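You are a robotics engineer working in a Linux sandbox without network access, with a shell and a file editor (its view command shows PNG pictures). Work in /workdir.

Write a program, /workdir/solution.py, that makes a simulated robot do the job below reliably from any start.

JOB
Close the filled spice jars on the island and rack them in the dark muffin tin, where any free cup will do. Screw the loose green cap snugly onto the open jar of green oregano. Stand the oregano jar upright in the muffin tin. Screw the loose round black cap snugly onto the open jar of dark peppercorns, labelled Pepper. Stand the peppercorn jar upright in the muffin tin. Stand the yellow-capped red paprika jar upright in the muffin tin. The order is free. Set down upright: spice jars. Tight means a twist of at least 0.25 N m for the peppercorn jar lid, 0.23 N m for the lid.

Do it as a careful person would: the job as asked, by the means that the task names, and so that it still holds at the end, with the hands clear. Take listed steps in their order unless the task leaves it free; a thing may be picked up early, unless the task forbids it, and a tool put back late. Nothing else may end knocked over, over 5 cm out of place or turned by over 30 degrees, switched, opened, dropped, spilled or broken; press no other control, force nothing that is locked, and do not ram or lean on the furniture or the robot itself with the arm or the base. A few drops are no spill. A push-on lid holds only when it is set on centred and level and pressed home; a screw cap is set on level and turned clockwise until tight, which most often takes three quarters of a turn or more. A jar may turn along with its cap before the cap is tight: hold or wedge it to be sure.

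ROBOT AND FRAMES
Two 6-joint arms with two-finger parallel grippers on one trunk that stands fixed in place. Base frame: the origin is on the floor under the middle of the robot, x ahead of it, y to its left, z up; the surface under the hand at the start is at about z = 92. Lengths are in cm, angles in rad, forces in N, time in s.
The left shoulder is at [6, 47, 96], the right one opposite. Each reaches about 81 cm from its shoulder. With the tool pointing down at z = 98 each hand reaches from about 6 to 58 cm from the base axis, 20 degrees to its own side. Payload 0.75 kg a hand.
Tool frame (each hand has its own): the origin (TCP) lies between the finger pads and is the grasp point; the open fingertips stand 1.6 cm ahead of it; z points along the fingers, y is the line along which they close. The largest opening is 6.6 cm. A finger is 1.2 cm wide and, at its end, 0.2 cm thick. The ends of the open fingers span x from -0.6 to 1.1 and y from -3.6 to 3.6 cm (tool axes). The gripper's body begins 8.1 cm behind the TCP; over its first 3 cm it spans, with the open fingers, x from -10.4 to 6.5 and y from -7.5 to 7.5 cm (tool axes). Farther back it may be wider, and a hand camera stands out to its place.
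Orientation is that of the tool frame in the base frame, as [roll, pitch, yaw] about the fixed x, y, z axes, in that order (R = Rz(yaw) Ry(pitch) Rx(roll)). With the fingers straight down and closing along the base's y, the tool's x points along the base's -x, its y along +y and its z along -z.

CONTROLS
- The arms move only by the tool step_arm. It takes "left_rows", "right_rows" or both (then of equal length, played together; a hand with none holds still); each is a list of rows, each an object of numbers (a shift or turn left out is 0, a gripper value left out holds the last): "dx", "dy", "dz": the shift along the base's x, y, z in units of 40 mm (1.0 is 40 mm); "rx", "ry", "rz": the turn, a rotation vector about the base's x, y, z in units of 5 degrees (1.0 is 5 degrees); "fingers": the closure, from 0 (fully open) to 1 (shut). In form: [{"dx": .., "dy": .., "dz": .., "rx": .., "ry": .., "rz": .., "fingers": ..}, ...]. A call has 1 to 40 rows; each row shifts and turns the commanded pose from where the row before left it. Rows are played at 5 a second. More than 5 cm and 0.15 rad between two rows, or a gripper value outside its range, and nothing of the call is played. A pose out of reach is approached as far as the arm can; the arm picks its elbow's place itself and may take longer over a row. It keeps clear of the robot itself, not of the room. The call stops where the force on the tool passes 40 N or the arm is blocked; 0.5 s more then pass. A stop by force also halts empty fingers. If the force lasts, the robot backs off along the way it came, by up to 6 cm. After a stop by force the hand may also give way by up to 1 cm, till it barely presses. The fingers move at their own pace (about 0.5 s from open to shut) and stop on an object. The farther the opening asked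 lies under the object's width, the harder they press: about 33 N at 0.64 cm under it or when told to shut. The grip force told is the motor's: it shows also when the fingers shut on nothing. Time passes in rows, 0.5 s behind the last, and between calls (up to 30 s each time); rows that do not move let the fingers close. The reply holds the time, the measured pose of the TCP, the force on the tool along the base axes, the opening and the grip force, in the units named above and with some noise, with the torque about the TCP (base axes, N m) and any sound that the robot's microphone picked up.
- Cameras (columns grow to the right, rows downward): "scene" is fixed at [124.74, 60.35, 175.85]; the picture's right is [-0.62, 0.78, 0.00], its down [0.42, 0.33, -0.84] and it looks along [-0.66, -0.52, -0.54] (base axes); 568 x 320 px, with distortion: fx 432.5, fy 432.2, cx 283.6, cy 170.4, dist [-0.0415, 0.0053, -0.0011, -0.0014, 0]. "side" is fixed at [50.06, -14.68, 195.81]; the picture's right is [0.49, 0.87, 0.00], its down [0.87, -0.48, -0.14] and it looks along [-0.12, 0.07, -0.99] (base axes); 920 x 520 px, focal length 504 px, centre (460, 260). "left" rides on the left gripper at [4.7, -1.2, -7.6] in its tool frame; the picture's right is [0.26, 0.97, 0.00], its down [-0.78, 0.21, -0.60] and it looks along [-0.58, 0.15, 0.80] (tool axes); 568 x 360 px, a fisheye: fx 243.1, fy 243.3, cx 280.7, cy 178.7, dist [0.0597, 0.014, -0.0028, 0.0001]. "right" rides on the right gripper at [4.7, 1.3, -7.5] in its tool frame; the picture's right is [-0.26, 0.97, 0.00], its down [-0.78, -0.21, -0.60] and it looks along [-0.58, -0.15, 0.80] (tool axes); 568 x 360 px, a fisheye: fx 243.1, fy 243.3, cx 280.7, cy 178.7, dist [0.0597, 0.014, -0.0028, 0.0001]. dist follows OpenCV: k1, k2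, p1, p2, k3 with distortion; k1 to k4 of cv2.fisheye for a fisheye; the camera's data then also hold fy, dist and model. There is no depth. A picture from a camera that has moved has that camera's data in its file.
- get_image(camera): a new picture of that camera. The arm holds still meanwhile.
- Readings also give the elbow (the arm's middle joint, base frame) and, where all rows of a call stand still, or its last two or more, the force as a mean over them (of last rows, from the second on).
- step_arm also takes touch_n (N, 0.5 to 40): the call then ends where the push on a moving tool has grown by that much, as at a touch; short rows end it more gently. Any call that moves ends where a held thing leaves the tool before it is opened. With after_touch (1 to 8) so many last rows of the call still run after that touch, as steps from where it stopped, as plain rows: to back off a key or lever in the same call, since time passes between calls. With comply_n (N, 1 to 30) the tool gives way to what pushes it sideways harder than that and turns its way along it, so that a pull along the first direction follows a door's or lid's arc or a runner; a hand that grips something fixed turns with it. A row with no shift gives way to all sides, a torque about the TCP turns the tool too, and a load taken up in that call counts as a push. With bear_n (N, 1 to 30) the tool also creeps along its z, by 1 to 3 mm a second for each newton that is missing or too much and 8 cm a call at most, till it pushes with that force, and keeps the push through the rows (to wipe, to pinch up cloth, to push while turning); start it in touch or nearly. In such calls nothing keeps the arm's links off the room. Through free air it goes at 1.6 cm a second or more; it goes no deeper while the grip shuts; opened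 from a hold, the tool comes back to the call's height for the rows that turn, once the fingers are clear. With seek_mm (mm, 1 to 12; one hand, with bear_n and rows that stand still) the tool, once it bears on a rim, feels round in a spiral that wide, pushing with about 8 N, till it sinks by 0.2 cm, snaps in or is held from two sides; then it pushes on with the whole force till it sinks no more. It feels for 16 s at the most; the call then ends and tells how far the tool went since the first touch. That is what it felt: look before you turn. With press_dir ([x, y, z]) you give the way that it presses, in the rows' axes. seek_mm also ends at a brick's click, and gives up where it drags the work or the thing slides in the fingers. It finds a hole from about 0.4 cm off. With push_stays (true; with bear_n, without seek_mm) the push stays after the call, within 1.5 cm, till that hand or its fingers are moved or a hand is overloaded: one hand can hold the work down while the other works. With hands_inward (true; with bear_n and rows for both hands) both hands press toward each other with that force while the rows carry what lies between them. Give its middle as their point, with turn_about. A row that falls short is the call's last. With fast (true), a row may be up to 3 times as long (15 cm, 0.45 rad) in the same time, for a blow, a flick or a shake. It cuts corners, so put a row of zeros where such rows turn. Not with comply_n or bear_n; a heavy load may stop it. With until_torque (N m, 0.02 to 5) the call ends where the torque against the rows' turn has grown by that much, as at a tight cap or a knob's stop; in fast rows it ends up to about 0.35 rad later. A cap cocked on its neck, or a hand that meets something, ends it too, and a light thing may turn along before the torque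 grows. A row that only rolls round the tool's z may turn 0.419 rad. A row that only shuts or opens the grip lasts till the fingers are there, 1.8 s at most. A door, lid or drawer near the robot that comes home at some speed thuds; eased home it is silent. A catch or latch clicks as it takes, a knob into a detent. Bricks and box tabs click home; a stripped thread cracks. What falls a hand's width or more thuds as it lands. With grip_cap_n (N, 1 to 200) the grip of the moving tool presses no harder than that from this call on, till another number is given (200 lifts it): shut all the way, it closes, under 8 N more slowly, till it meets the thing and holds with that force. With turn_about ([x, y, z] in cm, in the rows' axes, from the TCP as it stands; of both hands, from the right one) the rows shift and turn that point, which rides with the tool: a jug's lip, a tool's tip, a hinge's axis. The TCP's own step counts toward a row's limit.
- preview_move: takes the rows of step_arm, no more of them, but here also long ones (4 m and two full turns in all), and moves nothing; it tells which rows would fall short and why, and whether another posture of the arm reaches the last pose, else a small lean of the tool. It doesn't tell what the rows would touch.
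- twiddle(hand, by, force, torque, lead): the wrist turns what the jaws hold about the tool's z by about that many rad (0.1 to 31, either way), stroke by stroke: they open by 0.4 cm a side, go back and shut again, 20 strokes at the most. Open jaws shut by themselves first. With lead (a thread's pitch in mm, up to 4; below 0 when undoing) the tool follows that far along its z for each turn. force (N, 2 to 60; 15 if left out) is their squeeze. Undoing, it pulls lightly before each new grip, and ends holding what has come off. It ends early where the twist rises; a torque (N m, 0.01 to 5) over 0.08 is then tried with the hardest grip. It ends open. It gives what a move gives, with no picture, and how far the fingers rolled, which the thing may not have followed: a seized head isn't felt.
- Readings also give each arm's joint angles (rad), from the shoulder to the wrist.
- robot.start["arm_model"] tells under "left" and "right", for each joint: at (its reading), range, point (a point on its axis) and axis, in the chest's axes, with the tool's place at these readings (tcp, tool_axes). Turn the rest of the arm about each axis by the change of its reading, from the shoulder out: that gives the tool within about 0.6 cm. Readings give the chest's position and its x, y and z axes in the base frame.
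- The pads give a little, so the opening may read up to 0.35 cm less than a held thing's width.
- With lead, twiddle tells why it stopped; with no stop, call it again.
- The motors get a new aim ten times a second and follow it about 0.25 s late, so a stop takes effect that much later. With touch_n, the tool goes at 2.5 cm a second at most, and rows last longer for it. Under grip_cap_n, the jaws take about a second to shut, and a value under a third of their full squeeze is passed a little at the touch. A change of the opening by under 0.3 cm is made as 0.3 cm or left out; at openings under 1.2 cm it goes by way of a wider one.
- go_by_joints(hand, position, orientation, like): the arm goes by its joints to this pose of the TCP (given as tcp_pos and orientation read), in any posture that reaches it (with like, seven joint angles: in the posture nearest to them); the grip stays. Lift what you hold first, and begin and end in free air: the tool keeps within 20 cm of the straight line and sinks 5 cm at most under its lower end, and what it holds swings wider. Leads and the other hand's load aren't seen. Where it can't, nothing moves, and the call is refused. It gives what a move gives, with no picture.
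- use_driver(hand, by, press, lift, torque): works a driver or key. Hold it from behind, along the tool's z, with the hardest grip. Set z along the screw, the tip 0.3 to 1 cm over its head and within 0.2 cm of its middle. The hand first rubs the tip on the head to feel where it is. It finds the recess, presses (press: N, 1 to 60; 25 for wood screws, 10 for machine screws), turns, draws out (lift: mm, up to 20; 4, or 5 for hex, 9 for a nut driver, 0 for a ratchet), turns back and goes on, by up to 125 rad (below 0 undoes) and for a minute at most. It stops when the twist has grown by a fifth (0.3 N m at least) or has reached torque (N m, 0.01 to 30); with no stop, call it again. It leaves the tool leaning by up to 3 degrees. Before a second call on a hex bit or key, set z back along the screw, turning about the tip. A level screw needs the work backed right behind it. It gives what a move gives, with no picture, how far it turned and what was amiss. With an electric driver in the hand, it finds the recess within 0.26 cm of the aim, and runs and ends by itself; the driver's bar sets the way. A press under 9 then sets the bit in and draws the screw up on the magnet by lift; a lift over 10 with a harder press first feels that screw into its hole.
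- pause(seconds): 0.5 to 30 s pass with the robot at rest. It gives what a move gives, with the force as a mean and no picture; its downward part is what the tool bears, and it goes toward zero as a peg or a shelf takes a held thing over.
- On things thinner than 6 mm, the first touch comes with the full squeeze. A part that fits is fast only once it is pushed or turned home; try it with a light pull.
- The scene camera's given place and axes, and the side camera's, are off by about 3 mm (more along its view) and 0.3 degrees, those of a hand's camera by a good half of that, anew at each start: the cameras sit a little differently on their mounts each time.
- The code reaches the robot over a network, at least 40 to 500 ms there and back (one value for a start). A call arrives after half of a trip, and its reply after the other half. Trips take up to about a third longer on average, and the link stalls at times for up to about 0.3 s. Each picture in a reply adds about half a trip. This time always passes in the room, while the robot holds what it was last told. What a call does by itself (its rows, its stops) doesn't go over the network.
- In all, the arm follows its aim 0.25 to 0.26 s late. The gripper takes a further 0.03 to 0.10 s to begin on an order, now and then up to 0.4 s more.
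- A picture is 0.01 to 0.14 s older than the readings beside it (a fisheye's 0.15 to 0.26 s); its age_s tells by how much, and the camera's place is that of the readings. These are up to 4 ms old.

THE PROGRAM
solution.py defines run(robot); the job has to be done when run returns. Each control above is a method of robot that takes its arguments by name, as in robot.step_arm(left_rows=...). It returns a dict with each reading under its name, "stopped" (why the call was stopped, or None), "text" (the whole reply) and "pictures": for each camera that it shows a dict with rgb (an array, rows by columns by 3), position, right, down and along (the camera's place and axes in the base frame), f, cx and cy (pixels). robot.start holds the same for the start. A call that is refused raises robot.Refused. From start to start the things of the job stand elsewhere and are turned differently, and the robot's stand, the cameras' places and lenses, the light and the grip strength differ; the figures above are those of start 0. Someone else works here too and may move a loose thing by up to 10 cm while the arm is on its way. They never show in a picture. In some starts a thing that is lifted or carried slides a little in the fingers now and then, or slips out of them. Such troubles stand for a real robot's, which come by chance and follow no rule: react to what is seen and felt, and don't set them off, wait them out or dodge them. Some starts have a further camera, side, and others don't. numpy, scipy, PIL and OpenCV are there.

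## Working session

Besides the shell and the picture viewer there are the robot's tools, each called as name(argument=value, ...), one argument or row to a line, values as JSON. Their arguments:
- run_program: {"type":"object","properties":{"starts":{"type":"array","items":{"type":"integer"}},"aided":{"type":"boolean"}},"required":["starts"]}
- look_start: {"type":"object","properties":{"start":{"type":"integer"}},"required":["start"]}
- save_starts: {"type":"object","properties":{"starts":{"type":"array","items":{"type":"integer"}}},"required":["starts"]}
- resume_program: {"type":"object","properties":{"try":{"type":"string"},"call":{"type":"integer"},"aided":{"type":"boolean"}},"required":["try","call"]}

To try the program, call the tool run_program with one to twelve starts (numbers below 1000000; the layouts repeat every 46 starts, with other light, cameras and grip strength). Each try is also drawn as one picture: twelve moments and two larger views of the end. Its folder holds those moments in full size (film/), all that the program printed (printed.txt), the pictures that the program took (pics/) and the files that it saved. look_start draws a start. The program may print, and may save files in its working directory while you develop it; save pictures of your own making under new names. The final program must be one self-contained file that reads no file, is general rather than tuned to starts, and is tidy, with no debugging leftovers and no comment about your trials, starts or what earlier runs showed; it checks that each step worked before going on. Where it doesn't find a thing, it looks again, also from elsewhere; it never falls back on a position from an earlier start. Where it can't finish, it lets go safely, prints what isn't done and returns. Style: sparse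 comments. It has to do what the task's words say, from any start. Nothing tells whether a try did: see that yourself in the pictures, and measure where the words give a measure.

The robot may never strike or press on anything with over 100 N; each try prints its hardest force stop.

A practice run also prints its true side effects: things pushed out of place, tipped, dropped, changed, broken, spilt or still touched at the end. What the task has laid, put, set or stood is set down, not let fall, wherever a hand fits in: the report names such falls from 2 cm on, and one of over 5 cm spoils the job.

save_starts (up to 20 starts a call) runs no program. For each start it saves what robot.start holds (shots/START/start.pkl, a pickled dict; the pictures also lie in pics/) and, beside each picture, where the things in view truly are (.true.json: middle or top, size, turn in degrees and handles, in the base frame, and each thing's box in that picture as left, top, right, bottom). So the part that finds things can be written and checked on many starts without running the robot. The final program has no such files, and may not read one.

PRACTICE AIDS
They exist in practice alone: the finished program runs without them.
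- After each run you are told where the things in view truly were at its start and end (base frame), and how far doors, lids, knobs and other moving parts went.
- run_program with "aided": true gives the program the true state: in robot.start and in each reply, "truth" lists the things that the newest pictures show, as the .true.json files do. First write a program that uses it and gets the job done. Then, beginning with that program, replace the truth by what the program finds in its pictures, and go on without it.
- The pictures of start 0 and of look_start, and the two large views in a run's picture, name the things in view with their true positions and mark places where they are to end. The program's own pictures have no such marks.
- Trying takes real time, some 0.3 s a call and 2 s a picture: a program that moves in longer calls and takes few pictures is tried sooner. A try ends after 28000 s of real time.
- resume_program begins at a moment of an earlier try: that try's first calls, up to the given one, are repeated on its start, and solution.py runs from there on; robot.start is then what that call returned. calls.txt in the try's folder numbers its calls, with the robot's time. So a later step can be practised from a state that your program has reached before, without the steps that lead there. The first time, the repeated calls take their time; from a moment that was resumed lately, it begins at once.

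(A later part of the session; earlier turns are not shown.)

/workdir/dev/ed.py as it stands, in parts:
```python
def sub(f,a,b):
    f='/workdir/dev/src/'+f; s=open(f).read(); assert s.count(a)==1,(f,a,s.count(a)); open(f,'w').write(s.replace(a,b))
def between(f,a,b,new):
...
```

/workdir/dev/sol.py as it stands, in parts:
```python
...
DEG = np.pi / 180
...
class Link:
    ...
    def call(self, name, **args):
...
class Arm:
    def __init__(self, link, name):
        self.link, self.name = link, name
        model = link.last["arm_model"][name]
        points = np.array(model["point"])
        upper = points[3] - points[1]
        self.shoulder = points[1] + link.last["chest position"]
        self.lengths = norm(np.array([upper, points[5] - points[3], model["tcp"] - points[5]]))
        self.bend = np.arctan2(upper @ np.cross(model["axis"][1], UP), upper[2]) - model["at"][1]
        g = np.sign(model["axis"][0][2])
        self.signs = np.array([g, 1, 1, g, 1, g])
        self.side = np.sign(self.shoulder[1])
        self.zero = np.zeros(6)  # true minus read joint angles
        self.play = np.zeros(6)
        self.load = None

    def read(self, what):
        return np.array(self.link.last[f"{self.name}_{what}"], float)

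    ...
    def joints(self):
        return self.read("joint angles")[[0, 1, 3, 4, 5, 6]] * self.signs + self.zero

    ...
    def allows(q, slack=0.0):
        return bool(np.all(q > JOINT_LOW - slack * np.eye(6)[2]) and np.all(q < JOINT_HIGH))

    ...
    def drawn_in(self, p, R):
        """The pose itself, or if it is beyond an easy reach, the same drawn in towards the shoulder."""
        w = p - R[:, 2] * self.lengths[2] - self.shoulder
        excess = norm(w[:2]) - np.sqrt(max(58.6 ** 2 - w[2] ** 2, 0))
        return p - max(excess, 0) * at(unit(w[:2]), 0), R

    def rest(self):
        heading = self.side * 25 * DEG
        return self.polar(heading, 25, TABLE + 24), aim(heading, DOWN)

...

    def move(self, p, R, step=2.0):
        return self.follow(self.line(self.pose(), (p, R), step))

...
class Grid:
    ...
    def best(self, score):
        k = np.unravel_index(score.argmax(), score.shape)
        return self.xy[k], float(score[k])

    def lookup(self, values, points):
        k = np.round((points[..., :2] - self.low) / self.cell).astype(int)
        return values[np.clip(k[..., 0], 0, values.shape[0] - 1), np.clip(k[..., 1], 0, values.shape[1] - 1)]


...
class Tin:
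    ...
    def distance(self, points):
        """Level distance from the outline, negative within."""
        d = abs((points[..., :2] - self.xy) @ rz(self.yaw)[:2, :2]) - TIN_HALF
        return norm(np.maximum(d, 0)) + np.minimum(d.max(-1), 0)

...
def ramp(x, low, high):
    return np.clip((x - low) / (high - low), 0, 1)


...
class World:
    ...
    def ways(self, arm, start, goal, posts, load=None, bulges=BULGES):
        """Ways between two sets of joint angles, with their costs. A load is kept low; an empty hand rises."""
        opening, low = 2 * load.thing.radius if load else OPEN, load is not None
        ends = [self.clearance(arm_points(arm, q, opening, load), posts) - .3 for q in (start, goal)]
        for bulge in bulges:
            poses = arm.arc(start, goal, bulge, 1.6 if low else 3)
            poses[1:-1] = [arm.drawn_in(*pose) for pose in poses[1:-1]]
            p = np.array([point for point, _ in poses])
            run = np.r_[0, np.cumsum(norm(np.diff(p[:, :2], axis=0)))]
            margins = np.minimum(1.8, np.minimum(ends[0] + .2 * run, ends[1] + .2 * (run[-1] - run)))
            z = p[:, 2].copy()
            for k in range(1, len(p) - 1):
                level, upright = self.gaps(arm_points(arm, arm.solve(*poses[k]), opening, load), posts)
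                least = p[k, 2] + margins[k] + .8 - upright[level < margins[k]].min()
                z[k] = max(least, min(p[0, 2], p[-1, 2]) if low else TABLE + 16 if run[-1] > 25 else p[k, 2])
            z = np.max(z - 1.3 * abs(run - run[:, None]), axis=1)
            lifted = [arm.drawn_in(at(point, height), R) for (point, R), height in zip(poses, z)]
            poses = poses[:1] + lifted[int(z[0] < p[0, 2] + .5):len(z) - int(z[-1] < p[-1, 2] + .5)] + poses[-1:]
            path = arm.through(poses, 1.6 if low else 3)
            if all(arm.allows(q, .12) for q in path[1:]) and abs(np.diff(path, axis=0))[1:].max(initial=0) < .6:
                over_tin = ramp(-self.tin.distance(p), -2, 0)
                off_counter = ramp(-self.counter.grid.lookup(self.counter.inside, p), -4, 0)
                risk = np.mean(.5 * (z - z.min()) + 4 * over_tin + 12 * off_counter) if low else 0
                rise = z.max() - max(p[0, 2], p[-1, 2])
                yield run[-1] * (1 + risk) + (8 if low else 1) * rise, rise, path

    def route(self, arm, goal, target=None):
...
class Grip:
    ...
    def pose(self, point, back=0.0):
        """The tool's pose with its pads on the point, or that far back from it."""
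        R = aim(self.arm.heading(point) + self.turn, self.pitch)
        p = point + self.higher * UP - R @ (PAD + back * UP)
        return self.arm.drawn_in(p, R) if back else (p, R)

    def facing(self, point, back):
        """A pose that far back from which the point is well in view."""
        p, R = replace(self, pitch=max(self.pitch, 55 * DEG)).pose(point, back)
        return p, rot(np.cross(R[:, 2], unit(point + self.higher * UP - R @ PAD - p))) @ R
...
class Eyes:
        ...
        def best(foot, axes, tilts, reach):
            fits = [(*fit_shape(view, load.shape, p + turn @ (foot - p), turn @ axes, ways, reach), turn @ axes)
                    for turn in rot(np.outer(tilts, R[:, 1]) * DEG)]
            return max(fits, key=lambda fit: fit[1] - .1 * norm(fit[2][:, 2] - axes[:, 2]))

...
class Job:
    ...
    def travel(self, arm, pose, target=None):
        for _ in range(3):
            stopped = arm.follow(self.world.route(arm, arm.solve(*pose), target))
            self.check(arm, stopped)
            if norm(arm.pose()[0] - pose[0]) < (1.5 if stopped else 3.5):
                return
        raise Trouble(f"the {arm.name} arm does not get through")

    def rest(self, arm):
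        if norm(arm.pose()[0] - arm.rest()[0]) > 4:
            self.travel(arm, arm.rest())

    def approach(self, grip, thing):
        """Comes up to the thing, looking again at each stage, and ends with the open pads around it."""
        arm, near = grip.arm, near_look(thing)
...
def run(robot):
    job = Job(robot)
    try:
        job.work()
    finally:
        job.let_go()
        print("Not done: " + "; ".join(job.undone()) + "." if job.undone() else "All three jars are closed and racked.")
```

```bash
cd /workdir; cat dev/src/8_eyes.py dev/src/5_things.py
```

```text
# ---------------------------------------------------------------- looking

SURVEY = ((60, 0), (35, 0), (65, 80), (90, 0), (65, -80))  # pitches and rolls of the hand, in degrees


class Moved(Trouble):
    """Something is no longer where the plan had it."""


class Eyes:
    def __init__(self, link, world):
        self.link, self.world = link, world
        arms, pictures = {arm.name: arm for arm in world.arms}, link.last["pictures"]
        self.cameras = {name: Camera(name, arms.get(name)) for name in pictures}
        self.lens = {arm: View(pictures[arm.name], self.cameras[arm.name]) for arm in world.arms}

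    def picture(self, name):
        view = View(self.link.call("get_image", camera=name)["pictures"][name], self.cameras[name])
        for arm in self.world.arms:
            if arm is not view.camera.arm:
                view.hide_arm(arm)
        if self.world.counter:
            classify(view, self.world.counter.points, self.world.standing() + self.world.loads())
        return view

    def look(self, arm):
        self.link.call("pause", seconds=.5)
        return self.picture(arm.name)

    def overview(self):
        return [self.picture(name) for name, camera in self.cameras.items() if not camera.arm]

    def look_from_above(self, arm, points, pitch, roll=0):
        """A picture from well above the counter, from where the hand's camera sees these points best."""
        lens, best = self.lens[arm], (-1, None)
        room = cv2.distanceTransform(1 - lens.hidden, cv2.DIST_L2, 3)
        for turn, radius, z in itertools.product(np.arange(-30, 31, 10) * DEG, range(26, 64, 6), (113, 117, 122, 128)):
            heading = arm.heading(points.mean(0)) + turn
            q = arm.solve(arm.polar(heading, radius, z), aim(heading, pitch * DEG, roll * DEG))
            if arm.allows(q) and q[2] > .8 and arm_points(arm, q)[:, 2].min() > TABLE + 18:
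                pos, R = lens.placed(lens.camera.errors, q)
                size = np.sqrt(pos[2] - points[:, 2]) / norm(points - pos) ** 1.5
                score = np.minimum(sample(room, lens.project(points, pos, R)), 25) @ size
                best = max(best, (score, q), key=lambda pair: pair[0])
        arm.swing_to(best[1])
        return self.look(arm)

    def first_tin(self, fixed):
        tin, score = search_tin(fixed)
        for arm in self.world.arms:
            if score < .55:
                view = self.look_from_above(arm, Tin(62, 0, 90 * DEG).edges()[0], 50)
                tin, score = max((tin, score), search_tin([view], blur=1.6), key=lambda pair: pair[1])
                arm.park()
        return tin

    def survey(self):
        """Finds the tin, calibrates all cameras and both arms on it, and maps the counter."""
        world, matches = self.world, []
        for arm in world.arms:
            arm.park()
        views = self.overview()
        tin = self.first_tin(views)
        for arm in world.arms:
            own = []
            for pitch, roll in SURVEY:
                views.append(self.look_from_above(arm, tin.edges()[0], pitch, roll))
                match = match_tin(views[-1], tin, turn_to_tin(views[-1], tin))
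                if match:
                    own.append((views[-1], match))
                    calibrate(own, tin)
            arm.park()
            if len(own) < 3:
                raise Trouble("the muffin tin was not found")
            matches += own
        for _ in range(2):
            tin = calibrate(matches, tin)[0]
            for view in views:
                view.recalibrate()
            matches = [(view, match) for view in views if (match := match_tin(view, tin, view.R))]
        world.tin = tin
        points = Grid(tin.xy - 30, tin.xy + 30, 1).plane(TABLE).reshape(-1, 3)
        for view in views:
            classify(view, points[abs(tin.distance(points) - 6) < 4], [tin])
        world.counter = Counter(views, tin)
        views += self.scan()
        self.find(views)
        world.counter = Counter(views, tin, world.standing())

    def scan(self, places=((20, 80), (-5, 65))):
        """Pictures of the strip of counter between the robot and the tin."""
        views, tin = [], self.world.tin
        for arm in self.world.arms:
            for middle, pitch in places:
                points = Grid((tin.x - 33, -16), (tin.x - 14, 17), 3).plane(TABLE + 3).reshape(-1, 3)
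                views.append(self.look_from_above(arm, points + [0, arm.side * middle, 0], pitch))
            arm.park()
        return views

    def search(self, attempt):
        """Finds the tin and all loose things anew, from other places at each attempt."""
        world = self.world
        views = self.overview() + self.scan((((25, 75), (0, 70)), ((35, 60), (12, 90), (-15, 55)))[attempt % 2])
        bare = [view.without([jar for jar in world.jars if jar.racked]) for view in views]
        if not any(refit_tin(view, world.tin) for view in bare):
            tin = search_tin(bare, world.tin.xy - 36, world.tin.xy + 36)[0]
            tin.yaw += np.pi * round((world.tin.yaw - tin.yaw) / np.pi)
            world.move_tin(next(filter(None, (refit_tin(view, tin) for view in bare[::-1])), world.tin))
        self.find(views)

    def spot(self, views, thing):
        """The place where the views show the thing's colours and edges best: how well, and where."""
        world, grid = self.world, Grid((20, -80), (85, 80), .6)
        votes, best = vote(views, thing, grid, world.tin, world.standing())[0], (.05, None)
        votes *= (world.counter.grid.lookup(world.counter.inside, grid.xy) > 1.5) & (world.tin.distance(grid.xy) > 1.5)
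        for other in world.standing():
            votes[norm(grid.xy - other.xy) < 3.5] = 0
        for _ in range(3):
            xy, score = grid.best(votes)
            votes[norm(grid.xy - xy) < 4] = 0
            if score > .25:
                near = sorted(views, key=lambda view: norm(view.pos - at(xy, TABLE)))
                fits = sorted(itertools.islice(filter(None, (self.examine(view, thing, xy) for view in near)), 5),
                              key=lambda pair: -pair[0])
                if fits:
                    best = max(best, (score * np.mean([fit for fit, _ in fits[:3]]), fits[0][1]), key=lambda pair: pair[0])
        return best

    def find(self, views):
        """Places all things that are not known to be racked."""
        world = self.world
        last = {jar: jar.xy for jar in world.jars if not jar.confirmed}
        for jar in last:
            jar.xy, jar.base, jar.cup, jar.fallen = None, TABLE, None, None
        for cap in world.caps:
            cap.xy = None
        for jar, xy in last.items():
            if jar.tight and xy is not None and world.tin.distance(xy) < 2:
                self.find_in_tin(views, jar, xy)
            else:
                self.find_on_counter(views, jar)

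    def place(self, views, jar):
        """Looks for the jar on the counter, upright or else on its side. Returns how well it shows."""
        jar.xy, jar.fallen = None, None
        best = *self.spot(views, jar), None
        for jar.fallen in np.arange(0, 360, 15) * DEG if best[0] < .25 and jar.touched else ():
            score, xy = self.spot(views, jar)
            best = max(best, (.8 * score, xy, jar.fallen), key=lambda option: option[0])
        score, jar.xy, jar.fallen = best
        return score

    def find_on_counter(self, views, jar):
        """Places the jar and its cap, and tells whether a cap that was brought to it sits on it."""
        if jar.offered and not jar.tight:
            jar.wear_cap(jar.closed_height + .2)
            if self.place(views, jar) < max(.15, self.spot(views, jar.cap)[0]):
                jar.lose_cap()
                jar.xy = None
        if jar.xy is None:
            self.place(views, jar)
        if not jar.capped:
            jar.cap.xy = self.spot(views, jar.cap)[1]

    def find_in_tin(self, views, jar, xy):
        """Looks for the jar in the cups near xy, then on the counter. If it is not seen, the nearest cup is kept clear."""
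        world = self.world
        places, taken = world.tin.place(CUPS)[:, :2], [other.cup for other in world.jars]
        cups = [int(k) for k in np.argsort(norm(places - xy)) if k not in taken][:4]
        arm = min(world.arms, key=lambda arm: arm.reach(xy))
        close = [self.look_from_above(arm, at(xy, TIN_TOP + 5) + 6 * circle(6), pitch) for pitch in (45, 70)]
        arm.park()
        for cup in cups:
            jar.xy, jar.base, jar.cup = places[cup], CUP_FLOOR, cup
            jar.confirmed = any(self.stands(view, jar) for view in close)
            if jar.confirmed:
                return
        jar.base, jar.cup = TABLE, None
        if self.place(views + close, jar) < .2:
            jar.xy, jar.base, jar.cup, jar.fallen = places[cups[0]], CUP_FLOOR, cups[0], None

    def clear_view(self, view, thing, xy):
        """The view without whatever stands before the thing."""
        nearer = [t for t in self.world.standing() if t is not thing and norm(t.xy - view.pos[:2]) < norm(xy - view.pos[:2])]
        return view.without(nearer + self.world.loads())

    def examine(self, view, thing, xy, reach=2.1):
        """How well the thing fits near xy and where exactly, or None if the view cannot tell."""
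        view, foot = self.clear_view(view, thing, xy), thing.foot(xy)
        if shows(view, thing, foot) is None:
            return None
        ray, ways = unit(thing.grip_point(xy) - view.pos), np.eye(3)[:2]
        if ray[2] > -.35:  # a level view says little about distance
            ways, reach = np.array([unit(np.cross(UP, ray)), UP]), (reach, .6)
        found, fit = fit_shape(view, thing.shape, foot, thing.axes, ways, reach)
        return fit * (shows(view, thing, found) or 0), xy + (found - foot)[:2]

    def align(self, view, jar):
        """Corrects which way a fallen jar points."""
        fits = []
        for jar.fallen in jar.fallen + np.arange(-15, 16, 2.5) * DEG:
            fits.append((*(self.examine(view, jar, jar.xy, 1.05) or (0, jar.xy)), jar.fallen))
        _, jar.xy, jar.fallen = max(fits, key=lambda fit: fit[0])

    def check_others(self, view, target):
        for thing in self.world.loose():
            if thing is not target and thing.xy is not None and norm(thing.xy - view.pos[:2]) < 30:
                clear = self.clear_view(view, thing, thing.xy)
                shades = [shows(clear, thing, thing.foot() + shift) for shift in circle(5)]
                if None not in shades and max(shades) < .15:
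                    raise Moved(f"the {thing.name} is not where it was")

    def check_tin(self, view):
        """Corrects the tin's place from a hand's view, or at least makes sure that it is still there."""
        world = self.world
        covering = world.standing() + world.loads()
        tin = refit_tin(view.without(covering), world.tin)
        if tin:
            return world.move_tin(tin)
        for view in self.overview():
            tin = refit_tin(view.without(covering), world.tin)
            if tin and norm(tin.xy - world.tin.xy) < 1.2:
                return
        raise Moved("the muffin tin is not where it was")

    def locate(self, view, thing):
        """Corrects the thing's place from a close view. Returns by how much."""
        others, before = [t for t in self.world.standing() if t is not thing], thing.xy
        if thing.fallen is not None:
            self.align(view, thing)
        grid = Grid(thing.xy - 12, thing.xy + 12, .4)
        votes = vote([view], thing, grid, self.world.tin, others + self.world.loads())[0]
        best = .13, None
        for trust, xy, reach in ((1.55, thing.xy, .75), (1.1, thing.xy, 2.1), (1, grid.best(votes)[0], 2.1)):
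            fit, xy = self.examine(view, thing, xy, reach) or (0, xy)
            if all(norm(xy - other.xy) > 2.5 for other in others):
                best = max(best, (trust * fit, xy), key=lambda pair: pair[0])
        if best[1] is None:
            raise Moved(f"the {thing.name} is not where it was")
        thing.xy = best[1]
        return norm(thing.xy - before)

    def stands(self, view, jar):
        """Whether the racked jar's cap is seen right above its cup."""
        cup = at(self.world.tin.place(CUPS[jar.cup]), jar.base)
        return fit_shape(self.clear_view(view, jar, jar.xy), jar.top, cup, reach=1.05)[1] > .33

    def check_racked(self, view, jar):
        jar.confirmed = self.stands(view, jar) or fit_shape(view, [jar.label], jar.foot(), reach=.6)[1] > .4
        if not jar.confirmed:
            raise Moved(f"the {jar.name} cannot be made out in its cup")

    def note_jar(self, view, load):
        """Keeps the look of a held jar, to tell later whether it has moved in the fingers."""
        load.shape = load.thing.shape + (Pattern(view, load.thing.radius, (.3, 7.6), *load.placed()),)
        load.fit = fit_shape(view, load.shape, *load.placed(), np.zeros((1, 3)), 0)[1]

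    def track_jar(self, view, load):
        """Corrects how the held jar sits in the fingers; unseen, it is taken to hang by its top. Returns the change."""
        (foot, axes), (p, R) = load.placed(), load.arm.pose()
        across = unit(np.cross(R[:, 1], p - view.pos))
        ways = np.array([.6 * across, 2 * np.cross(across, R[:, 1]), R[:, 1]])

        def best(foot, axes, tilts, reach):
            fits = [(*fit_shape(view, load.shape, p + turn @ (foot - p), turn @ axes, ways, reach), turn @ axes)
                    for turn in rot(np.outer(tilts, R[:, 1]) * DEG)]
            return max(fits, key=lambda fit: fit[1] - .1 * norm(fit[2][:, 2] - axes[:, 2]))

        still = fit_shape(view, load.shape, foot, axes, ways / 2, 0)[1]
        if still > max(.8 * load.fit, .25):
            return 0
        taken, upright = load.placed(as_taken=True)
        found, _, turned = best(taken - 2 * upright[:, 2], upright, np.arange(-30, 31, 6), (6, 1.5, 0))
        found, fit, turned = best(found, turned, np.arange(-4.5, 5, 1.5), (.6, .3, 0))
        if max(fit, still) < min(.22, .7 * load.fit):
            load.put(taken - (load.thing.height - load.thing.grip_height - .5) * upright[:, 2], upright[:, 2])
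            load.seen = False
        elif fit > still + .07:
            load.put(found, turned[:, 2])
            load.seen = True
            self.note_jar(view, load)
        elif load.seen:
            load.fit = still
        return norm(load.placed()[0] - foot)

    def track_cap(self, view, load):
        """Corrects how the held cap sits in the fingers, against its first clear picture. Returns the change."""
        (foot, axes), (p, R) = load.placed(), load.arm.pose()
        axis = axes[:, 2]
        found, fit = fit_shape(view, load.shape, foot - .15 * axis, axes, axes.T, (.45, .3, .75))
        if load.sighted is None:
            if fit > .45:
                load.fit, load.sighted = fit, (found - p) @ R
                load.put(fit_shape(view, load.shape, foot, axes, axes.T[:2], .45)[0], axis)
            return 0
        still = fit_shape(view, load.shape, p + R @ load.sighted, axes, axes.T, 0)[1]
        if fit < max(.8 * load.fit, still + .08):
            return 0
        shift = (found - p) @ R - load.sighted
        load.foot, load.sighted = load.foot + shift, load.sighted + shift
        return norm(shift)
# ---------------------------------------------------------------- jars and caps

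CAP_RADIUS = 1.95
# Mixes of log RGB that are low on a thing of that colour and high around it.
CHANNELS = {"green": (1.2, -1.2, 0), "yellow": (0, -1, 1), "olive": (1.5, -2.5, 1), "red": (-1, 1, 0),
            "grey": (.33, .34, .33), "dark": (.14, .14, .14)}


@dataclass(frozen=True)
class Ring:
    """A level, round edge: all of it, its near half, or the half that looks the upper or the lower one."""
    channel: str
    radius: float
    height: float
    half: str
    lighter: int = 1  # outside or inside
    tube: float = 0  # radius of its cross-section

    def edge(self, eye):
        out, flip = circle(36), 1 if self.half == "near" or eye[2] > self.height else -1
        out = out[flip * {"all": 0, "upper": -1}.get(self.half, 1) * (out @ eye - self.radius) >= 0]
        points, tangents = out * self.radius + self.height * UP, np.cross(UP, out)
        lighter = flip * self.lighter * unit(np.cross(tangents, eye - points))
        return points + self.tube * lighter, tangents, lighter


@dataclass(frozen=True)
class Flanks:
    """The two sides of a cylinder."""
    channel: str
    radius: float
    low: float
    high: float

    def edge(self, eye):
        gap = norm(eye[:2])
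        heights = np.arange(self.low, self.high, .35 / np.clip(2 * gap / norm(eye), .1, 1))[:99 * (gap > 1.5 * self.radius)]
        angles = np.arctan2(eye[1], eye[0]) + np.array([-1, 1]) * np.arccos(min(1, self.radius / gap))
        out = np.repeat(np.c_[np.cos(angles), np.sin(angles), 0 * angles], len(heights), 0)
        return out * self.radius + np.tile(heights, 2)[:, None] * UP, UP + 0 * out, out


class Pattern:
    """The edges that a view shows on the near side of a jar, such as the print on its label."""
    channel = "grey"

    def __init__(self, view, radius, heights, foot, axes):
        eye = (view.pos - foot) @ axes
        angles = np.arctan2(eye[1], eye[0]) + np.arange(-.85, .85, .04 / radius)
        out = np.c_[np.cos(angles), np.sin(angles), 0 * angles]
        points = radius * out + np.arange(*heights, .04)[:, None, None] * UP
        uv = view.project(foot + points @ axes.T)
        patch = cv2.GaussianBlur(sample(view.grey, uv), (0, 0), 1.5)
        rise, sweep = np.gradient(patch)
        strength = np.hypot(rise, sweep) * cv2.erode(view.sees(uv).astype(np.uint8), np.ones((7, 7)))
        rows, columns = np.nonzero((strength == ndimage.maximum_filter(strength, 3)) & (strength > .06))
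        keep = np.argsort(-strength[rows, columns])[:100]
        rows, columns = rows[keep], columns[keep]
        lighter = unit(rise[rows, columns, None] * UP + sweep[rows, columns, None] * np.cross(UP, out[columns]))
        self.edges = points[rows, columns], np.cross(out[columns], lighter), lighter

    def edge(self, eye):
        return self.edges


def cap_shape(colour, low, high):
    radius = 1.94 if colour == "dark" else 1.87
    return (Ring(colour, radius, high - .08, "upper"), Ring(colour, radius, low, "near"),
            Flanks(colour, radius, low + .2, high - .2))


def spice_shape(colour):
    """Label, foot and sides of a short jar that is filled with a coloured spice."""
    return (Ring(colour, 2.15, 5.78, "near"), Ring("grey", 2.15, 5.78, "near"), Ring(colour, 2.05, .1, "near"),
            Flanks(colour, 2.1, 5.8, 7.4), Flanks("grey", 2.15, 5.8, 7.4))


@dataclass(eq=False)
class Thing:
    name: str
    radius: float
    height: float
    grip_height: float
    marks: tuple  # colours along its axis: (colour, height)
    top: tuple  # edges
    body: tuple = ()
    xy: np.ndarray = None
    base: float = TABLE
    touched: bool = False
    fallen: float = None  # where its top points if it lies on its side; xy is then under its grip point

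    @property
    def shape(self):
        sides = () if self.fallen is None else (Flanks(self.body[0].channel, self.radius - .05, .3, 5.6),)
        return self.body + self.top + sides

    @property
    def axes(self):
        return np.eye(3) if self.fallen is None else aim(self.fallen, 0)

    def foot(self, xy=None):
        under = at(self.xy if xy is None else xy, self.base)
        return under if self.fallen is None else under + self.radius * UP - self.grip_height * self.axes[:, 2]

    def grip_point(self, xy=None):
        return self.foot(xy) + self.grip_height * self.axes[:, 2]

    def hull(self):
        ring = 1.1 * self.radius * circle(8)
        return np.vstack([ring, ring + self.height * UP])

    def corners(self):
        return self.foot() + self.hull() @ self.axes.T

    def posts(self):
        """Upright cylinders that cover it, as x, y, radius and top."""
        if self.fallen is None:
            return [(*self.xy, self.radius, self.base + self.height)]
        middles = self.foot() + np.linspace(1.2, self.height - 1.2, 5)[:, None] * self.axes[:, 2]
        return [(x, y, self.radius, z + self.radius) for x, y, z in middles]


@dataclass(eq=False)
class Jar(Thing):
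    cap: Thing = None
    closed_height: float = 0
    mouth: tuple = ()  # its edges as seen from straight above
    offered: bool = False  # its cap has been brought to its neck
    capped: bool = False
    tight: bool = False
    cup: int = None
    confirmed: bool = False  # it has been seen standing in its cup
    label: Pattern = None  # as it looked when it was set down

    def __post_init__(self):
        self.when_open = self.height, self.top, self.marks

    @property
    def racked(self):
        return self.cup is not None

    def wear_cap(self, height):
        colour = self.cap.top[0].channel
        self.capped, self.height, self.marks = True, height, ((colour, height - .7),)
        top, rim, sides = cap_shape(colour, height - self.cap.height, height)
        self.top = (top, sides) if colour == "dark" else (top, rim, sides)

    def lose_cap(self):
        self.capped, (self.height, self.top, self.marks) = False, self.when_open


def make_things():
    green = Thing("green cap", CAP_RADIUS, 1.8, 1.95, (("green", 1.2),), cap_shape("green", 0, 1.8))
    black = Thing("black cap", CAP_RADIUS, 2.2, 2.15, (("dark", 1.4),), cap_shape("dark", 0, 2.2))
    paprika = Jar("paprika jar", 2.15, 10.3, 5.4, (("yellow", 9.7), ("warm", 7)), cap_shape("yellow", 8.45, 10.3),
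                  spice_shape("red"), capped=True, tight=True)
    oregano = Jar("oregano jar", 2.15, 10.0, 5.4, (("olive", 5), ("olive", 6.2)),
                  (Flanks("grey", 1.72, 8.6, 9.8), Ring("grey", 1.42, 10, "all", -1)), spice_shape("olive"),
                  cap=green, closed_height=10.35, mouth=(Ring("olive", 1.33, 8.1, "all"), Ring("grey", 1.33, 8.1, "all")))
    collar, gap = Ring("dark", 1.8, 10.05, "all", 1, .14), Ring("dark", 1.8, 10.05, "all", -1, .14)
    peppercorns = (Flanks("grey", 2.3, 3, 8.6), Flanks("dark", 1.98, 3, 7.4), Ring("dark", 2, 7.4, "upper"),
                   Ring("dark", 2, .45, "near"), Ring("grey", 2.3, 6.8, "near"), replace(collar, half="lower"))
    pepper = Jar("peppercorn jar", 2.3, 12.3, 6.0, (("dark", 6.5), ("dark", 7.3)), (collar, gap), peppercorns,
                 cap=black, closed_height=12.7, mouth=(collar, replace(gap, half="upper"), Ring("dark", 2.05, 7.5, "near")))
    return [paprika, oregano, pepper], [green, black]


def ramp(x, low, high):
    return np.clip((x - low) / (high - low), 0, 1)


def classify(view, counter_points, covering):
    """Soft colour classes of a picture, judged against the counter's own colour there."""
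    uv = view.project(counter_points)
    seen = view.without(covering).sees(uv)
    if seen.sum() >= 40:
        near = np.argsort(norm(counter_points[seen] - view.pos))[:max(200, seen.sum() // 2)]
        shades = sample(view.log, uv[seen][near])
        view.camera.counter_shade = np.median(shades[shades[:, 1] >= np.median(shades[:, 1])], 0)
    if view.camera.counter_shade is None:
        return
    rel = cv2.GaussianBlur(view.log, (0, 0), .6) - view.camera.counter_shade
    u, v, light = rel[..., 0] - rel[..., 1], rel[..., 2] - rel[..., 1], rel[..., 1]
    green, red = ramp(-u, .18, .33), ramp(u, .27, .45)
    yellow = ramp(-v, .4, .7) * ramp(u, .03, .1) * ramp(light, -.85, -.55)
    olive = ramp(-v, .1, .28) * ramp(-u, 0, .06) * (1 - green)
    dark = np.maximum(ramp(-light, .6, 1), ramp(-light, .35, .6) * ramp(v, .07, .14))  # a black cap shines grey
    view.colours = {"green": green, "yellow": yellow, "warm": np.maximum(red, yellow), "olive": olive,
                    "dark": dark * (1 - red) * (1 - green) * (1 - olive),
                    "counter": ramp(light, -.6, -.35) * ramp(-abs(u), -.1, -.06) * ramp(-abs(v), -.3, -.2)}


def vote(views, thing, grid, tin, others):
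    """For each cell, how well the views show the thing's colours there, and the weight of those that can tell."""
    total, weight = 0, 0
    for view in views:
        if view.colours is None:
            continue
        for colour, height in thing.marks:
            points = grid.plane(0) + thing.foot((0, 0)) + height * thing.axes[:, 2]
            uv = view.project(points)
            seen = view.without([*others, tin] if colour == "dark" else others).sees(uv).astype(np.float32)
            shade = sample(view.colours[colour], uv)
            across = unit(np.cross(thing.axes[:, 2], points - view.pos))
            beside = [sample(view.colours[colour], view.project(points + side * 3.3 * across)) for side in (-1, 1)]
            inner = cv2.GaussianBlur(shade, (0, 0), .6 / grid.cell)
            w = cv2.erode(seen, np.ones((3, 3))) * np.minimum(1, 60 / norm(points - view.pos))
            total, weight = total + w * inner * (1 - beside[0]) * (1 - beside[1]), weight + w
    return total / (weight + .3), weight / len(thing.marks)


def shows(view, thing, foot):
    """How well the view shows the thing's colours at that place, or None if it cannot tell."""
    points = np.vstack([foot + height * thing.axes[:, 2] + .6 * circle(6) for _, height in thing.marks])
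    uv = view.project(points)
    if view.colours is None or view.sees(uv).mean() < .7:
        return None
    shades = [sample(view.colours[colour], part) for (colour, _), part in zip(thing.marks, uv.reshape(-1, 6, 2))]
    return float(np.mean(shades))


def fit_shape(view, shape, foot, axes=np.eye(3), ways=np.eye(3)[:2], reach=2.1):
    """Shifts the shape along the ways onto the picture's edges. Returns its foot and the fit from 0 to 1."""
    pixel = norm(foot - view.pos) / view.focal[0]
    for span, step, blur in ((reach, .15, round(max(1.2, .1 / pixel), 1)), (.15, .05, 1), (.045, .015, 1)):
        lines = [step * np.arange(-n, n + 1) for n in np.round(np.ones(len(ways)) * span / step)]
        shifts = np.array(list(itertools.product(*lines))) @ ways
        total, count, whole = 0, 0, 0
        for part in shape:
            if (part.channel, blur) not in view.fields:
                image = view.log @ np.array(CHANNELS[part.channel], np.float32)
                view.fields[part.channel, blur] = slopes(image, blur, .05 / blur)
            points, tangents, lighter = (v @ axes.T for v in part.edge((view.pos - foot) @ axes))
            if len(points):
                normal = view.outline(foot + points, tangents, lighter)[1]
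                uv = view.project(foot + points + shifts[:, None])
                seen = view.sees(uv)
                total += ((sample(view.fields[part.channel, blur], uv) * normal).sum(2) * seen).sum(1)
                count, whole = count + seen.sum(1), whole + len(points)
        scores = total / np.sqrt((count + 1) * np.maximum(count, max(.7 * whole, 1)))
        foot = foot + shifts[scores.argmax()]
    return foot, float(scores.max())
```

```bash
cd /workdir; cat dev/x_tip.py dev/trace.py dev/logger.py; cat dev/src/3_view.py
```

```text
class Enough(BaseException): pass
def tip(job, jar, rng):
    P = job.planner
    for cost, grip in sorted(P.ways_to_take(jar), key=lambda w: w[0]):
        for a in rng.permutation(16) * 22.5 * DEG:
            d = np.array([np.cos(a), np.sin(a), 0])
            if not P.has_room(jar, jar.xy + np.array([4, 8, 11])[:, None] * d[:2]).all(): continue
            p, R = grip.pose(jar.grip_point()); edge = jar.foot() + jar.radius * d
            if abs(R[:, 1] @ d) > .75: continue
            T = rot(np.cross(UP, d) * 36 * DEG); pose = edge + T @ (p - edge) + .2 * UP, T @ R
            if P.pose_cost(grip.arm, [pose, (pose[0] - 6 * pose[1][:, 2], pose[1])], [jar], 0) < np.inf:
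                print('TIP', jar.name[:3], round(a / DEG), end=' ')
                job.pick(grip, jar); grip.arm.move(*pose, step=.6); job.withdraw(grip.arm, 7); job.link.call('pause', seconds=3); return True
_xstep = Job.step
def _tipstep(self):
    st = self.__dict__.setdefault('tipped', {'n': 0, 'after': 0})
    rng = np.random.default_rng(int(self.world.tin.x * 1e4) + st['n'])
    order = [self.world.jars[(k + int(self.world.tin.y * 1e3)) % 3] for k in range(3)]
    if any(j.fallen is not None for j in order):
        st['after'] += 1
        if st['after'] > 5: raise Enough
        return _xstep(self)
    print('| T', tstr('jar'))
    while st['n'] < 2:
        jar = order[st['n']]; st['n'] += 1
        if jar.xy is not None and not jar.racked and tip(self, jar, rng): raise Moved('tipped')
    raise Enough
Job.step = _tipstep
_xwork = Job.work
def _work(self):
    try: _xwork(self)
    except Enough: pass
Job.work = _work
Job.undone = lambda self: ['x']


def tstr(*keys):
    return ' '.join('%s(%.1f,%.1f,%.1f y%d t%s)' % (t['name'][:3] + t['name'][-3:], *t['centre'], t['yaw'], t.get('tilt')) for t in LOG.truth or [] if any(k in t['name'] for k in keys or ('lid', 'jar')))
def ncall(): return len(LOG.log) - 1 + OFFSET
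OFFSET = 0
def _wrap(cls, name, after):
    f = getattr(cls, name)
    def g(self, *a, **k):
        r = f(self, *a, **k); after(self, r, *a, **k); return r
    setattr(cls, name, g)
import sys as _sys, types as _types
_sys.modules['solmod'] = _m = _types.ModuleType('solmod')
for _k, _v in list(globals().items()):
    if isinstance(_v, type) and _v.__module__ == __name__: _v.__module__ = 'solmod'; setattr(_m, _k, _v)
def save_state(job):
    import pickle
    rb = job.link.robot; job.link.robot = None; pickle.dump(job, open('state%d.pkl' % ncall(), 'wb')); job.link.robot = rb
def load_state(robot, run, n):
    global OFFSET
    import pickle
    job = pickle.load(open('/workdir/runs/%s/state%d.pkl' % (run, n), 'rb')); job.link.robot = robot; OFFSET = n
    jars, caps = make_things()
    for old, new in zip(job.world.jars + job.world.caps, jars + caps):
        state = {k: getattr(old, k) for k in ('xy', 'base', 'capped', 'tight', 'cup', 'cap', 'offered', 'confirmed', 'touched', 'fallen') if hasattr(old, k)}; h = old.height
        old.__dict__ = {**new.__dict__, **state}
    for j in job.world.jars:
        if j.cap and j.capped: j.wear_cap(j.closed_height + .2 * (not j.tight))
    for c in job.eyes.cameras.values(): c.__dict__.setdefault('counter_shade', None)
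    return job
def _step(self, r):
    a = r[1]
    if r[0] == 'draw': return print('#%d' % ncall(), 'draw%s%d/%d>%d,%d' % (a.arm.name[0], round(a.pitch / DEG), round(a.turn / DEG), *r[2]), end=' ')
    if r[0] == 'carry' and a.thing.fallen is not None: print('UP(%d,%d y%d t%d)' % (*a.thing.xy, a.thing.fallen / DEG, round(a.take.turn / DEG)), end='')
    print('#%d' % ncall(), '%s%s%d%s' % (a.thing.name[:3], a.take.arm.name[0].upper(), round(a.take.pitch / DEG), '>%d,%d' % tuple(a.xy) if a.cup is None else '=%d' % a.cup) if r[0] == 'carry' else r[0][0].upper() + a.name[0] + r[2].name[:3], end=' ')
_wrap(Planner, 'next_step', _step)
def _surv(self, r):
    import pickle
    pickle.dump(({n: c.errors for n, c in self.cameras.items()}, (self.world.tin.x, self.world.tin.y, self.world.tin.yaw)), open('cal.pkl', 'wb'))
_wrap(Eyes, 'survey', _surv)
_ostep = Job.step
def _jstep(self): save_state(self); _ostep(self)
Job.step = _jstep

_oinit = Trouble.__init__
def _tinit(self, *a): _oinit(self, *a); print('!#%d' % ncall(), end=' ')
Trouble.__init__ = _tinit

def note(*a):
    with open('details.txt', 'a') as f: print('#%d' % ncall(), *a, file=f)
def tnear(thing, xy=None):
    T = [t for t in LOG.truth or [] if ('lid' in t['name'] if 'cap' in thing.name else t['name'].endswith('jar'))]
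    return min(T, key=lambda t: norm(np.array(t['centre'][:2]) - (thing.xy if xy is None else xy)), default=None)
def terr(thing):
    t = tnear(thing); return None if t is None else (thing.xy - t['centre'][:2]).round(2)
_wrap(Eyes, 'locate', lambda s, r, v, t: note('loc', t.name[:3], 'd%.0f' % norm(v.pos - t.grip_point()), 'shift %.2f' % r, 'err', terr(t), '' if t.fallen is None else 'yaw %.1f' % (t.fallen / DEG)))
def _ml(s, r, v, l):
    foot, axes = l.placed(); t = tnear(l.thing, foot[:2]); half = {'pap': 5, 'ore': 5, 'pep': 6.15, 'gre': .9, 'bla': 1.1}[l.thing.name[:3]]
    note('load', l.thing.name[:3], 'moved %.2f fit %.2f' % (r, l.fit), 'foot', foot.round(1), 't%d' % (np.arccos(min(1, axes[2, 2])) / DEG), t and 'err %s t%d' % ((foot + half * axes[:, 2] - t['centre']).round(1), t['tilt']), 'o%.2f' % l.arm.opening())
    if r > .4: print('~%.1f%s' % (r, '' if l.seen else '?'), end=' ')
_wrap(Eyes, 'track_cap', _ml); _wrap(Eyes, 'track_jar', _ml)
def _seat(s, r, g, j, aside, deeper):
    t, c = tnear(j), tnear(j.cap, j.xy); note('seat', j.name[:3], r, aside, t and (np.subtract(c['centre'], t['centre']).round(1), c['tilt'], t['tilt'])); print('S' if r else 's', end=' ')
_wrap(Job, 'seat', _seat)
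def _stands(s, r, v, j):
    cup = at(s.world.tin.place(CUPS[j.cup]), j.base); foot, fit = fit_shape(s.clear_view(v, j, j.xy), j.top, cup); t = tnear(j)
    note('stands', j.name[:3], r, '%.2f' % fit, (foot - cup)[:2], t and (t['centre'], t['tilt']))
_wrap(Eyes, 'stands', _stands)
def _sn(s, r, a, w):
    L = LOG.log; i = max(k for k in range(len(L)) if 'until_torque' in L[k][1])
    note('snug', r, ['%.0f:%.2f' % (x[2][a.name + '_joint angles'][6] / DEG, x[2][a.name + '_moment'][2]) for x in L[i - 1:]])
_wrap(Job, 'snug', _sn)
_wrap(Eyes, 'spot', lambda s, r, v, t: t.fallen is None and note('spot', t.name[:3], '%.2f' % r[0], r[1]))
_wrap(Eyes, 'place', lambda s, r, v, t: note('place', t.name[:3], '%.2f' % r, t.xy, t.fallen and round(t.fallen / DEG)))
_wrap(Job, 'grasp', lambda s, r, a, t: note('grasp', t.name[:3], a.opening()))


import pickle as _pk, traceback as _tb, time as _time
np.set_printoptions(precision=2, suppress=True, linewidth=170)
_run = run
class _Log:
    def __init__(s, robot):
        s._r = robot; s.start = robot.start; s.Refused = robot.Refused; s.log = [('start', {}, robot.start)]; s.truth = robot.start.get('truth')
    def __getattr__(s, name):
        def f(**k):
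            r = getattr(s._r, name)(**k); s.log.append((name, k, r)); s.truth = r.get('truth') or s.truth
            for l in r['text'].split('\n'):
                if not l.startswith(('left_', 'right_', 'chest', 'clock', 'taken', 'head')) and 'joints allow' not in l and 'torque grew' not in l and 'stops so far' not in l and l.strip(): print('   #%d' % (len(s.log) - 1), name, l[:75])
            return r
        return f
def run(robot):
    global LOG
    LOG = r = _Log(robot)
    try: _run(r)
    except Exception: print(''.join(l + '\n' for l in _tb.format_exc().split('\n') if l.strip(' ~^'))[-900:])
    finally:
        _pk.dump(r.log, open('log.pkl', 'wb')); print('calls', len(r.log), 'pictures', sum(n == 'get_image' for n, _, _ in r.log), 'cpu %.0f' % _time.process_time())
# ---------------------------------------------------------------- pictures

LENS = (4.72, 1.25, -7.53)  # the right hand's camera in its tool frame; the left one is its mirror image
FINGER_HULLS = (
    np.array([(x, y, 1.65) for x in (-.2, .95) for y in (0, .25)]
             + [(x, y, -4.8) for x in (-1.5, 2.7) for y in (0, 3.2)]),
    np.array([(x, y, z) for x in (-2, 2.7) for y in (0, 3.5) for z in (-4.6, -10)]),
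)


class Camera:
    """A camera and its errors: six joint zeros if it rides on an arm, then a turn and a shift on its mount."""

    def __init__(self, name, arm=None):
        self.name, self.arm = name, arm
        self.errors = np.zeros(12)
        self.mount, self.counter_shade = None, None
        self.spread = (np.r_[np.array([1.7, .5, .5, 3, 3, 4, .2, .2, .2]) * DEG, .13, .13, .22] if arm
                       else np.r_[np.zeros(6), np.full(3, .3 * DEG), np.full(3, .35)])


class View:
    """One picture with its lens, its place and the parts that the robot hides."""

    def __init__(self, picture, camera):
        self.camera, arm = camera, camera.arm
        self.log = np.log(picture["rgb"].astype(np.float32) + 6)
        self.grey = np.ascontiguousarray(self.log.mean(2))
        self.colours, self.fields = None, {}
        self.focal = np.array([picture["f"], picture.get("fy", picture["f"])])
        self.centre = np.array([picture["cx"], picture["cy"]])
        self.fisheye = picture.get("model") == "fisheye"
        self.dist = np.array(picture.get("dist", [0] * 5), float)
        u, _, v = np.linalg.svd(np.column_stack([picture["right"], picture["down"], picture["along"]]))
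        self.joints = arm.joints() - arm.zero if arm else np.zeros(6)
        if camera.mount is None:
            place = np.array(LENS) * [1, -arm.side, 1] if arm else np.array(picture["position"])
            camera.mount = place, self.carrier(self.joints)[1].T @ u @ v
        self.recalibrate()
        self.hidden = np.ones(self.grey.shape, np.uint8)
        self.hidden[3:-3, 3:-3] = 0
        if arm:
            self.hide_fingers(arm)

    def carrier(self, q):
        return self.camera.arm.pose(q) if self.camera.arm else (np.zeros(3), np.eye(3))

    def placed(self, errors, q=None):
        p, R = self.carrier(self.joints + errors[:6] if q is None else q)
        place, axes = self.camera.mount
        return p + R @ (place + errors[9:]), R @ rot(errors[6:9]) @ axes

    def recalibrate(self):
        self.pos, self.R = self.placed(self.camera.errors)

    def project(self, points, pos=None, R=None):
        q = (points - (self.pos if pos is None else pos)) @ (self.R if R is None else R)
        x, y, z = np.moveaxis(q, -1, 0)
        k = self.dist
        if self.fisheye:
            r = np.hypot(x, y) + 1e-9
            t = np.arctan2(r, z)
            s = np.minimum(t * t, 2.5)
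            m = t * (1 + s * (k[0] + s * (k[1] + s * (k[2] + s * k[3])))) / r
            u, v = x * m, y * m
        else:
            z = np.maximum(z, 1e-3)
            x, y = np.clip(x / z, -1.5, 1.5), np.clip(y / z, -1.5, 1.5)
            s = x * x + y * y
            m = 1 + s * (k[0] + s * (k[1] + s * k[4]))
            u = x * m + 2 * k[2] * x * y + k[3] * (s + 2 * x * x)
            v = y * m + k[2] * (s + 2 * y * y) + 2 * k[3] * x * y
        return np.stack([u, v], -1) * self.focal + self.centre

    def sees(self, uv):
        pixel = np.clip(uv + .5, 0, np.array(self.hidden.shape[::-1]) - 1).astype(int)
        return self.hidden[pixel[..., 1], pixel[..., 0]] == 0

    def hide(self, corners, margin=1):
        """Masks the convex body with these corners."""
        t = np.linspace(0, 1, 7)[:, None, None, None]
        points = (corners[:, None] * t + corners[None] * (1 - t)).reshape(-1, 3)
        points = points[unit(points - self.pos) @ self.R[:, 2] > .1]
        if len(points):
            hull = cv2.convexHull(self.project(points).astype(np.int32))
            cv2.fillConvexPoly(self.hidden, hull, 1)
            cv2.polylines(self.hidden, [hull], True, 1, 2 * margin + 1)

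    def without(self, bodies):
        view = copy.copy(self)
        view.hidden = self.hidden.copy()
        for body in bodies:
            view.hide(body.corners())
        return view

    def hide_fingers(self, arm):
        p, R = arm.pose()
        for hull, side in itertools.product(FINGER_HULLS, (-1, 1)):
            self.hide(p + ((hull + [0, arm.opening() / 2, 0]) * [1, side, 1]) @ R.T, 5)
        rows, columns = np.indices(self.hidden.shape)
        self.hidden[np.hypot(columns - self.centre[0], rows - self.centre[1]) > 1.12 * self.focal[0]] = 1

    def hide_arm(self, arm):
        elbow, wrist, p, R = arm.chain(arm.joints())
        cube = np.array(list(itertools.product((-1, 1), repeat=3)))
        base = arm.shoulder - 8 * UP
        for a, b in ((base, arm.shoulder), (arm.shoulder, elbow), (elbow, wrist), (wrist, p - 10 * R[:, 2])):
            self.hide(np.vstack([a + 4.5 * cube, b + 4.5 * cube]))
        wide = arm.opening() / 2
        self.hide(p + np.vstack([cube * [1, wide + .5, 0] + [0, 0, 1.6], cube * [2.7, 7.6, 2.7] - [0, 0, 7.8]]) @ R.T)
        self.hide(p + (cube * [9, 2.4, 3.4] - [2.5, 0, 11]) @ R.T)

    def outline(self, points, tangents, outward, pos=None, R=None):
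        """Pixels of edge points and the edges' outward normals in the picture."""
        uv = self.project(points, pos, R)
        along = unit(self.project(points + .02 * tangents, pos, R) - uv)
        normal = along[..., ::-1] * [1, -1]
        flip = np.sign(((self.project(points + .02 * outward, pos, R) - uv) * normal).sum(-1))
        return uv, normal * flip[..., None]

    def find_edges(self, image, uv, normal, reach, least):
        """Nearest strong rise of the image along each normal: its pixel, and whether there is one."""
        t = np.arange(-reach - 1, reach + 1.01, .25)
        profile = sample(image, uv[:, None] + t[:, None] * normal[:, None])
        rise, t = profile[:, 4:] - profile[:, :-4], t[2:-2]
        k = (rise * np.exp(-.35 * (t / reach) ** 2)).argmax(1)
        found = uv + t[k][:, None] * normal
        return found, (rise[np.arange(len(k)), k] > least) & (k > 0) & (k < len(t) - 1) & self.sees(found)


def slopes(image, blur, scale):
    """Gradient of a picture, saturated so that weak and strong edges count alike."""
    smooth = cv2.GaussianBlur(image, (0, 0), blur)
    g = np.dstack([cv2.Sobel(smooth, cv2.CV_32F, 1, 0), cv2.Sobel(smooth, cv2.CV_32F, 0, 1)]) / 8
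    return (g / (norm(g)[..., None] + scale)).astype(np.float32)


class Grid:
    """Cells on a level plane; rows run along x, columns along y."""

    def __init__(self, low, high, cell):
        self.low, self.cell = np.array(low, float), cell
        self.xy = np.stack(np.meshgrid(*[np.arange(a, b, cell) for a, b in zip(low, high)], indexing="ij"), -1)

    def plane(self, z):
        return np.dstack([self.xy, np.full(self.xy.shape[:2], z)])

    def best(self, score):
        k = np.unravel_index(score.argmax(), score.shape)
        return self.xy[k], float(score[k])

    def lookup(self, values, points):
        k = np.round((points[..., :2] - self.low) / self.cell).astype(int)
        return values[np.clip(k[..., 0], 0, values.shape[0] - 1), np.clip(k[..., 1], 0, values.shape[1] - 1)]
```

```bash
cd /workdir; cat > /tmp/e1.py <<'EOF'
import sys; sys.path.insert(0,'/workdir/dev')
from ed import *
sub(P, '''        return self.arm.drawn_in(p, R) if back else (p, R)

    facing = pose
''', '''        return self.arm.drawn_in(p, R) if back else (p, R)

    def facing(self, point, back):
        return Grip(self.arm, 70 * DEG).facing(point, back)
''')
sub(W, '''            if all(arm.allows(q, .12) for q in path[1:]) and abs(np.diff(path, axis=0))[1:].max(initial=0) < .6:
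                over_tin = ramp(-self.tin.distance(p), -2, 0)
                off_counter = ramp(-self.counter.grid.lookup(self.counter.inside, p), -4, 0)
                risk = np.mean(.5 * (z - z.min()) + 4 * over_tin + 12 * off_counter) if low else 0
                rise = z.max() - max(p[0, 2], p[-1, 2])
                yield run[-1] * (1 + risk) + (8 if low else 1) * rise, rise, path
''', '''            smooth = all(arm.allows(q, .12) for q in path[1:]) and abs(np.diff(path, axis=0))[1:].max(initial=0) < .6
            if smooth or not low:
                over_tin = ramp(-self.tin.distance(p), -2, 0)
                off_counter = ramp(-self.counter.grid.lookup(self.counter.inside, p), -4, 0)
                risk = np.mean(.5 * (z - z.min()) + 4 * over_tin + 12 * off_counter) if low else 0
                rise = z.max() - max(p[0, 2], p[-1, 2]) + 100 * (not smooth)
                yield run[-1] * (1 + risk) + (8 if low else 1) * rise, rise, path
''')
sub(E, "if best[0] < .25 and jar.touched else ():", "if best[0] < .25 and jar.capped and jar.touched else ():")
sub(A, '''        self.zero = np.zeros(6)  # true minus read joint angles
''', '''        self.home = self.read("joint angles")
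        self.zero = np.zeros(6)  # true minus read joint angles
''')
sub(A, '''    def move(self, p, R, step=2.0):''', '''    def untwist(self):
        """Turns a forearm that has rolled over back again. The tool ends where it is."""
        self.link.call("go_by_joints", hand=self.name, position=self.read("tcp_pos").tolist(),
                       orientation=self.read("orientation").tolist(), like=self.home.tolist())

    def move(self, p, R, step=2.0):''')
sub(J, '''            self.travel(arm, arm.rest())
''', '''            self.travel(arm, arm.rest())
        if abs(arm.joints()[3]) > np.pi / 2:
            arm.untwist()
''')
EOF
python /tmp/e1.py; cat dev/ed.py; ls runs | tail -20; cat runs/027_start133/printed.txt | head -40; ls runs/027_start133/*.pkl
```

```text
def sub(f,a,b):
    f='/workdir/dev/src/'+f; s=open(f).read(); assert s.count(a)==1,(f,a,s.count(a)); open(f,'w').write(s.replace(a,b))
def between(f,a,b,new):
    f='/workdir/dev/src/'+f; s=open(f).read(); i=s.index(a); j=s.index(b,i) if b else len(s); open(f,'w').write(s[:i]+new+s[j:])
B,A,V,TI,TH,W,P,E,J='1_base.py 2_arm.py 3_view.py 4_tin.py 5_things.py 6_world.py 7_plan.py 8_eyes.py 9_job.py'.split()
026_start32
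026_start33
027_start126
027_start127
027_start128
027_start129
027_start130
027_start131
027_start132
027_start133
027_start134
027_start135
027_start136
027_start137
028_start0
028_start12
028_start21
028_start22
028_start3
028_start5
#50 papR60>36,-14 #77 papL36=5    #94 step_arm stopped in row 8 (left hand): the held thing left the tool; the commanded p
!#94 Setback: the paprika jar slipped out of the left hand.
#120 Clore S #149 oreL60>38,22 #176 Tlore #225 oreL36=5 ~2.1 #253 oreL36=5 #306 pepL60>36,12 #342 Clpep S #372 Tlpep #417 pepL48=8 !#473 Setback: no way was found to go on.
!#489 Setback: no way was found to go on.
!#511 Setback: no way was found to go on.
!#527 Setback: no way was found to go on.
!#549 Setback: no way was found to go on.
Not done: the paprika jar is not seen standing in the tin.
calls 550 pictures 153 cpu 35
runs/027_start133/cal.pkl
runs/027_start133/log.pkl
runs/027_start133/state120.pkl
runs/027_start133/state149.pkl
runs/027_start133/state176.pkl
runs/027_start133/state225.pkl
runs/027_start133/state253.pkl
runs/027_start133/state306.pkl
runs/027_start133/state342.pkl
runs/027_start133/state372.pkl
runs/027_start133/state417.pkl
runs/027_start133/state473.pkl
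runs/027_start133/state489.pkl
runs/027_start133/state50.pkl
runs/027_start133/state511.pkl
runs/027_start133/state527.pkl
runs/027_start133/state549.pkl
runs/027_start133/state77.pkl
```

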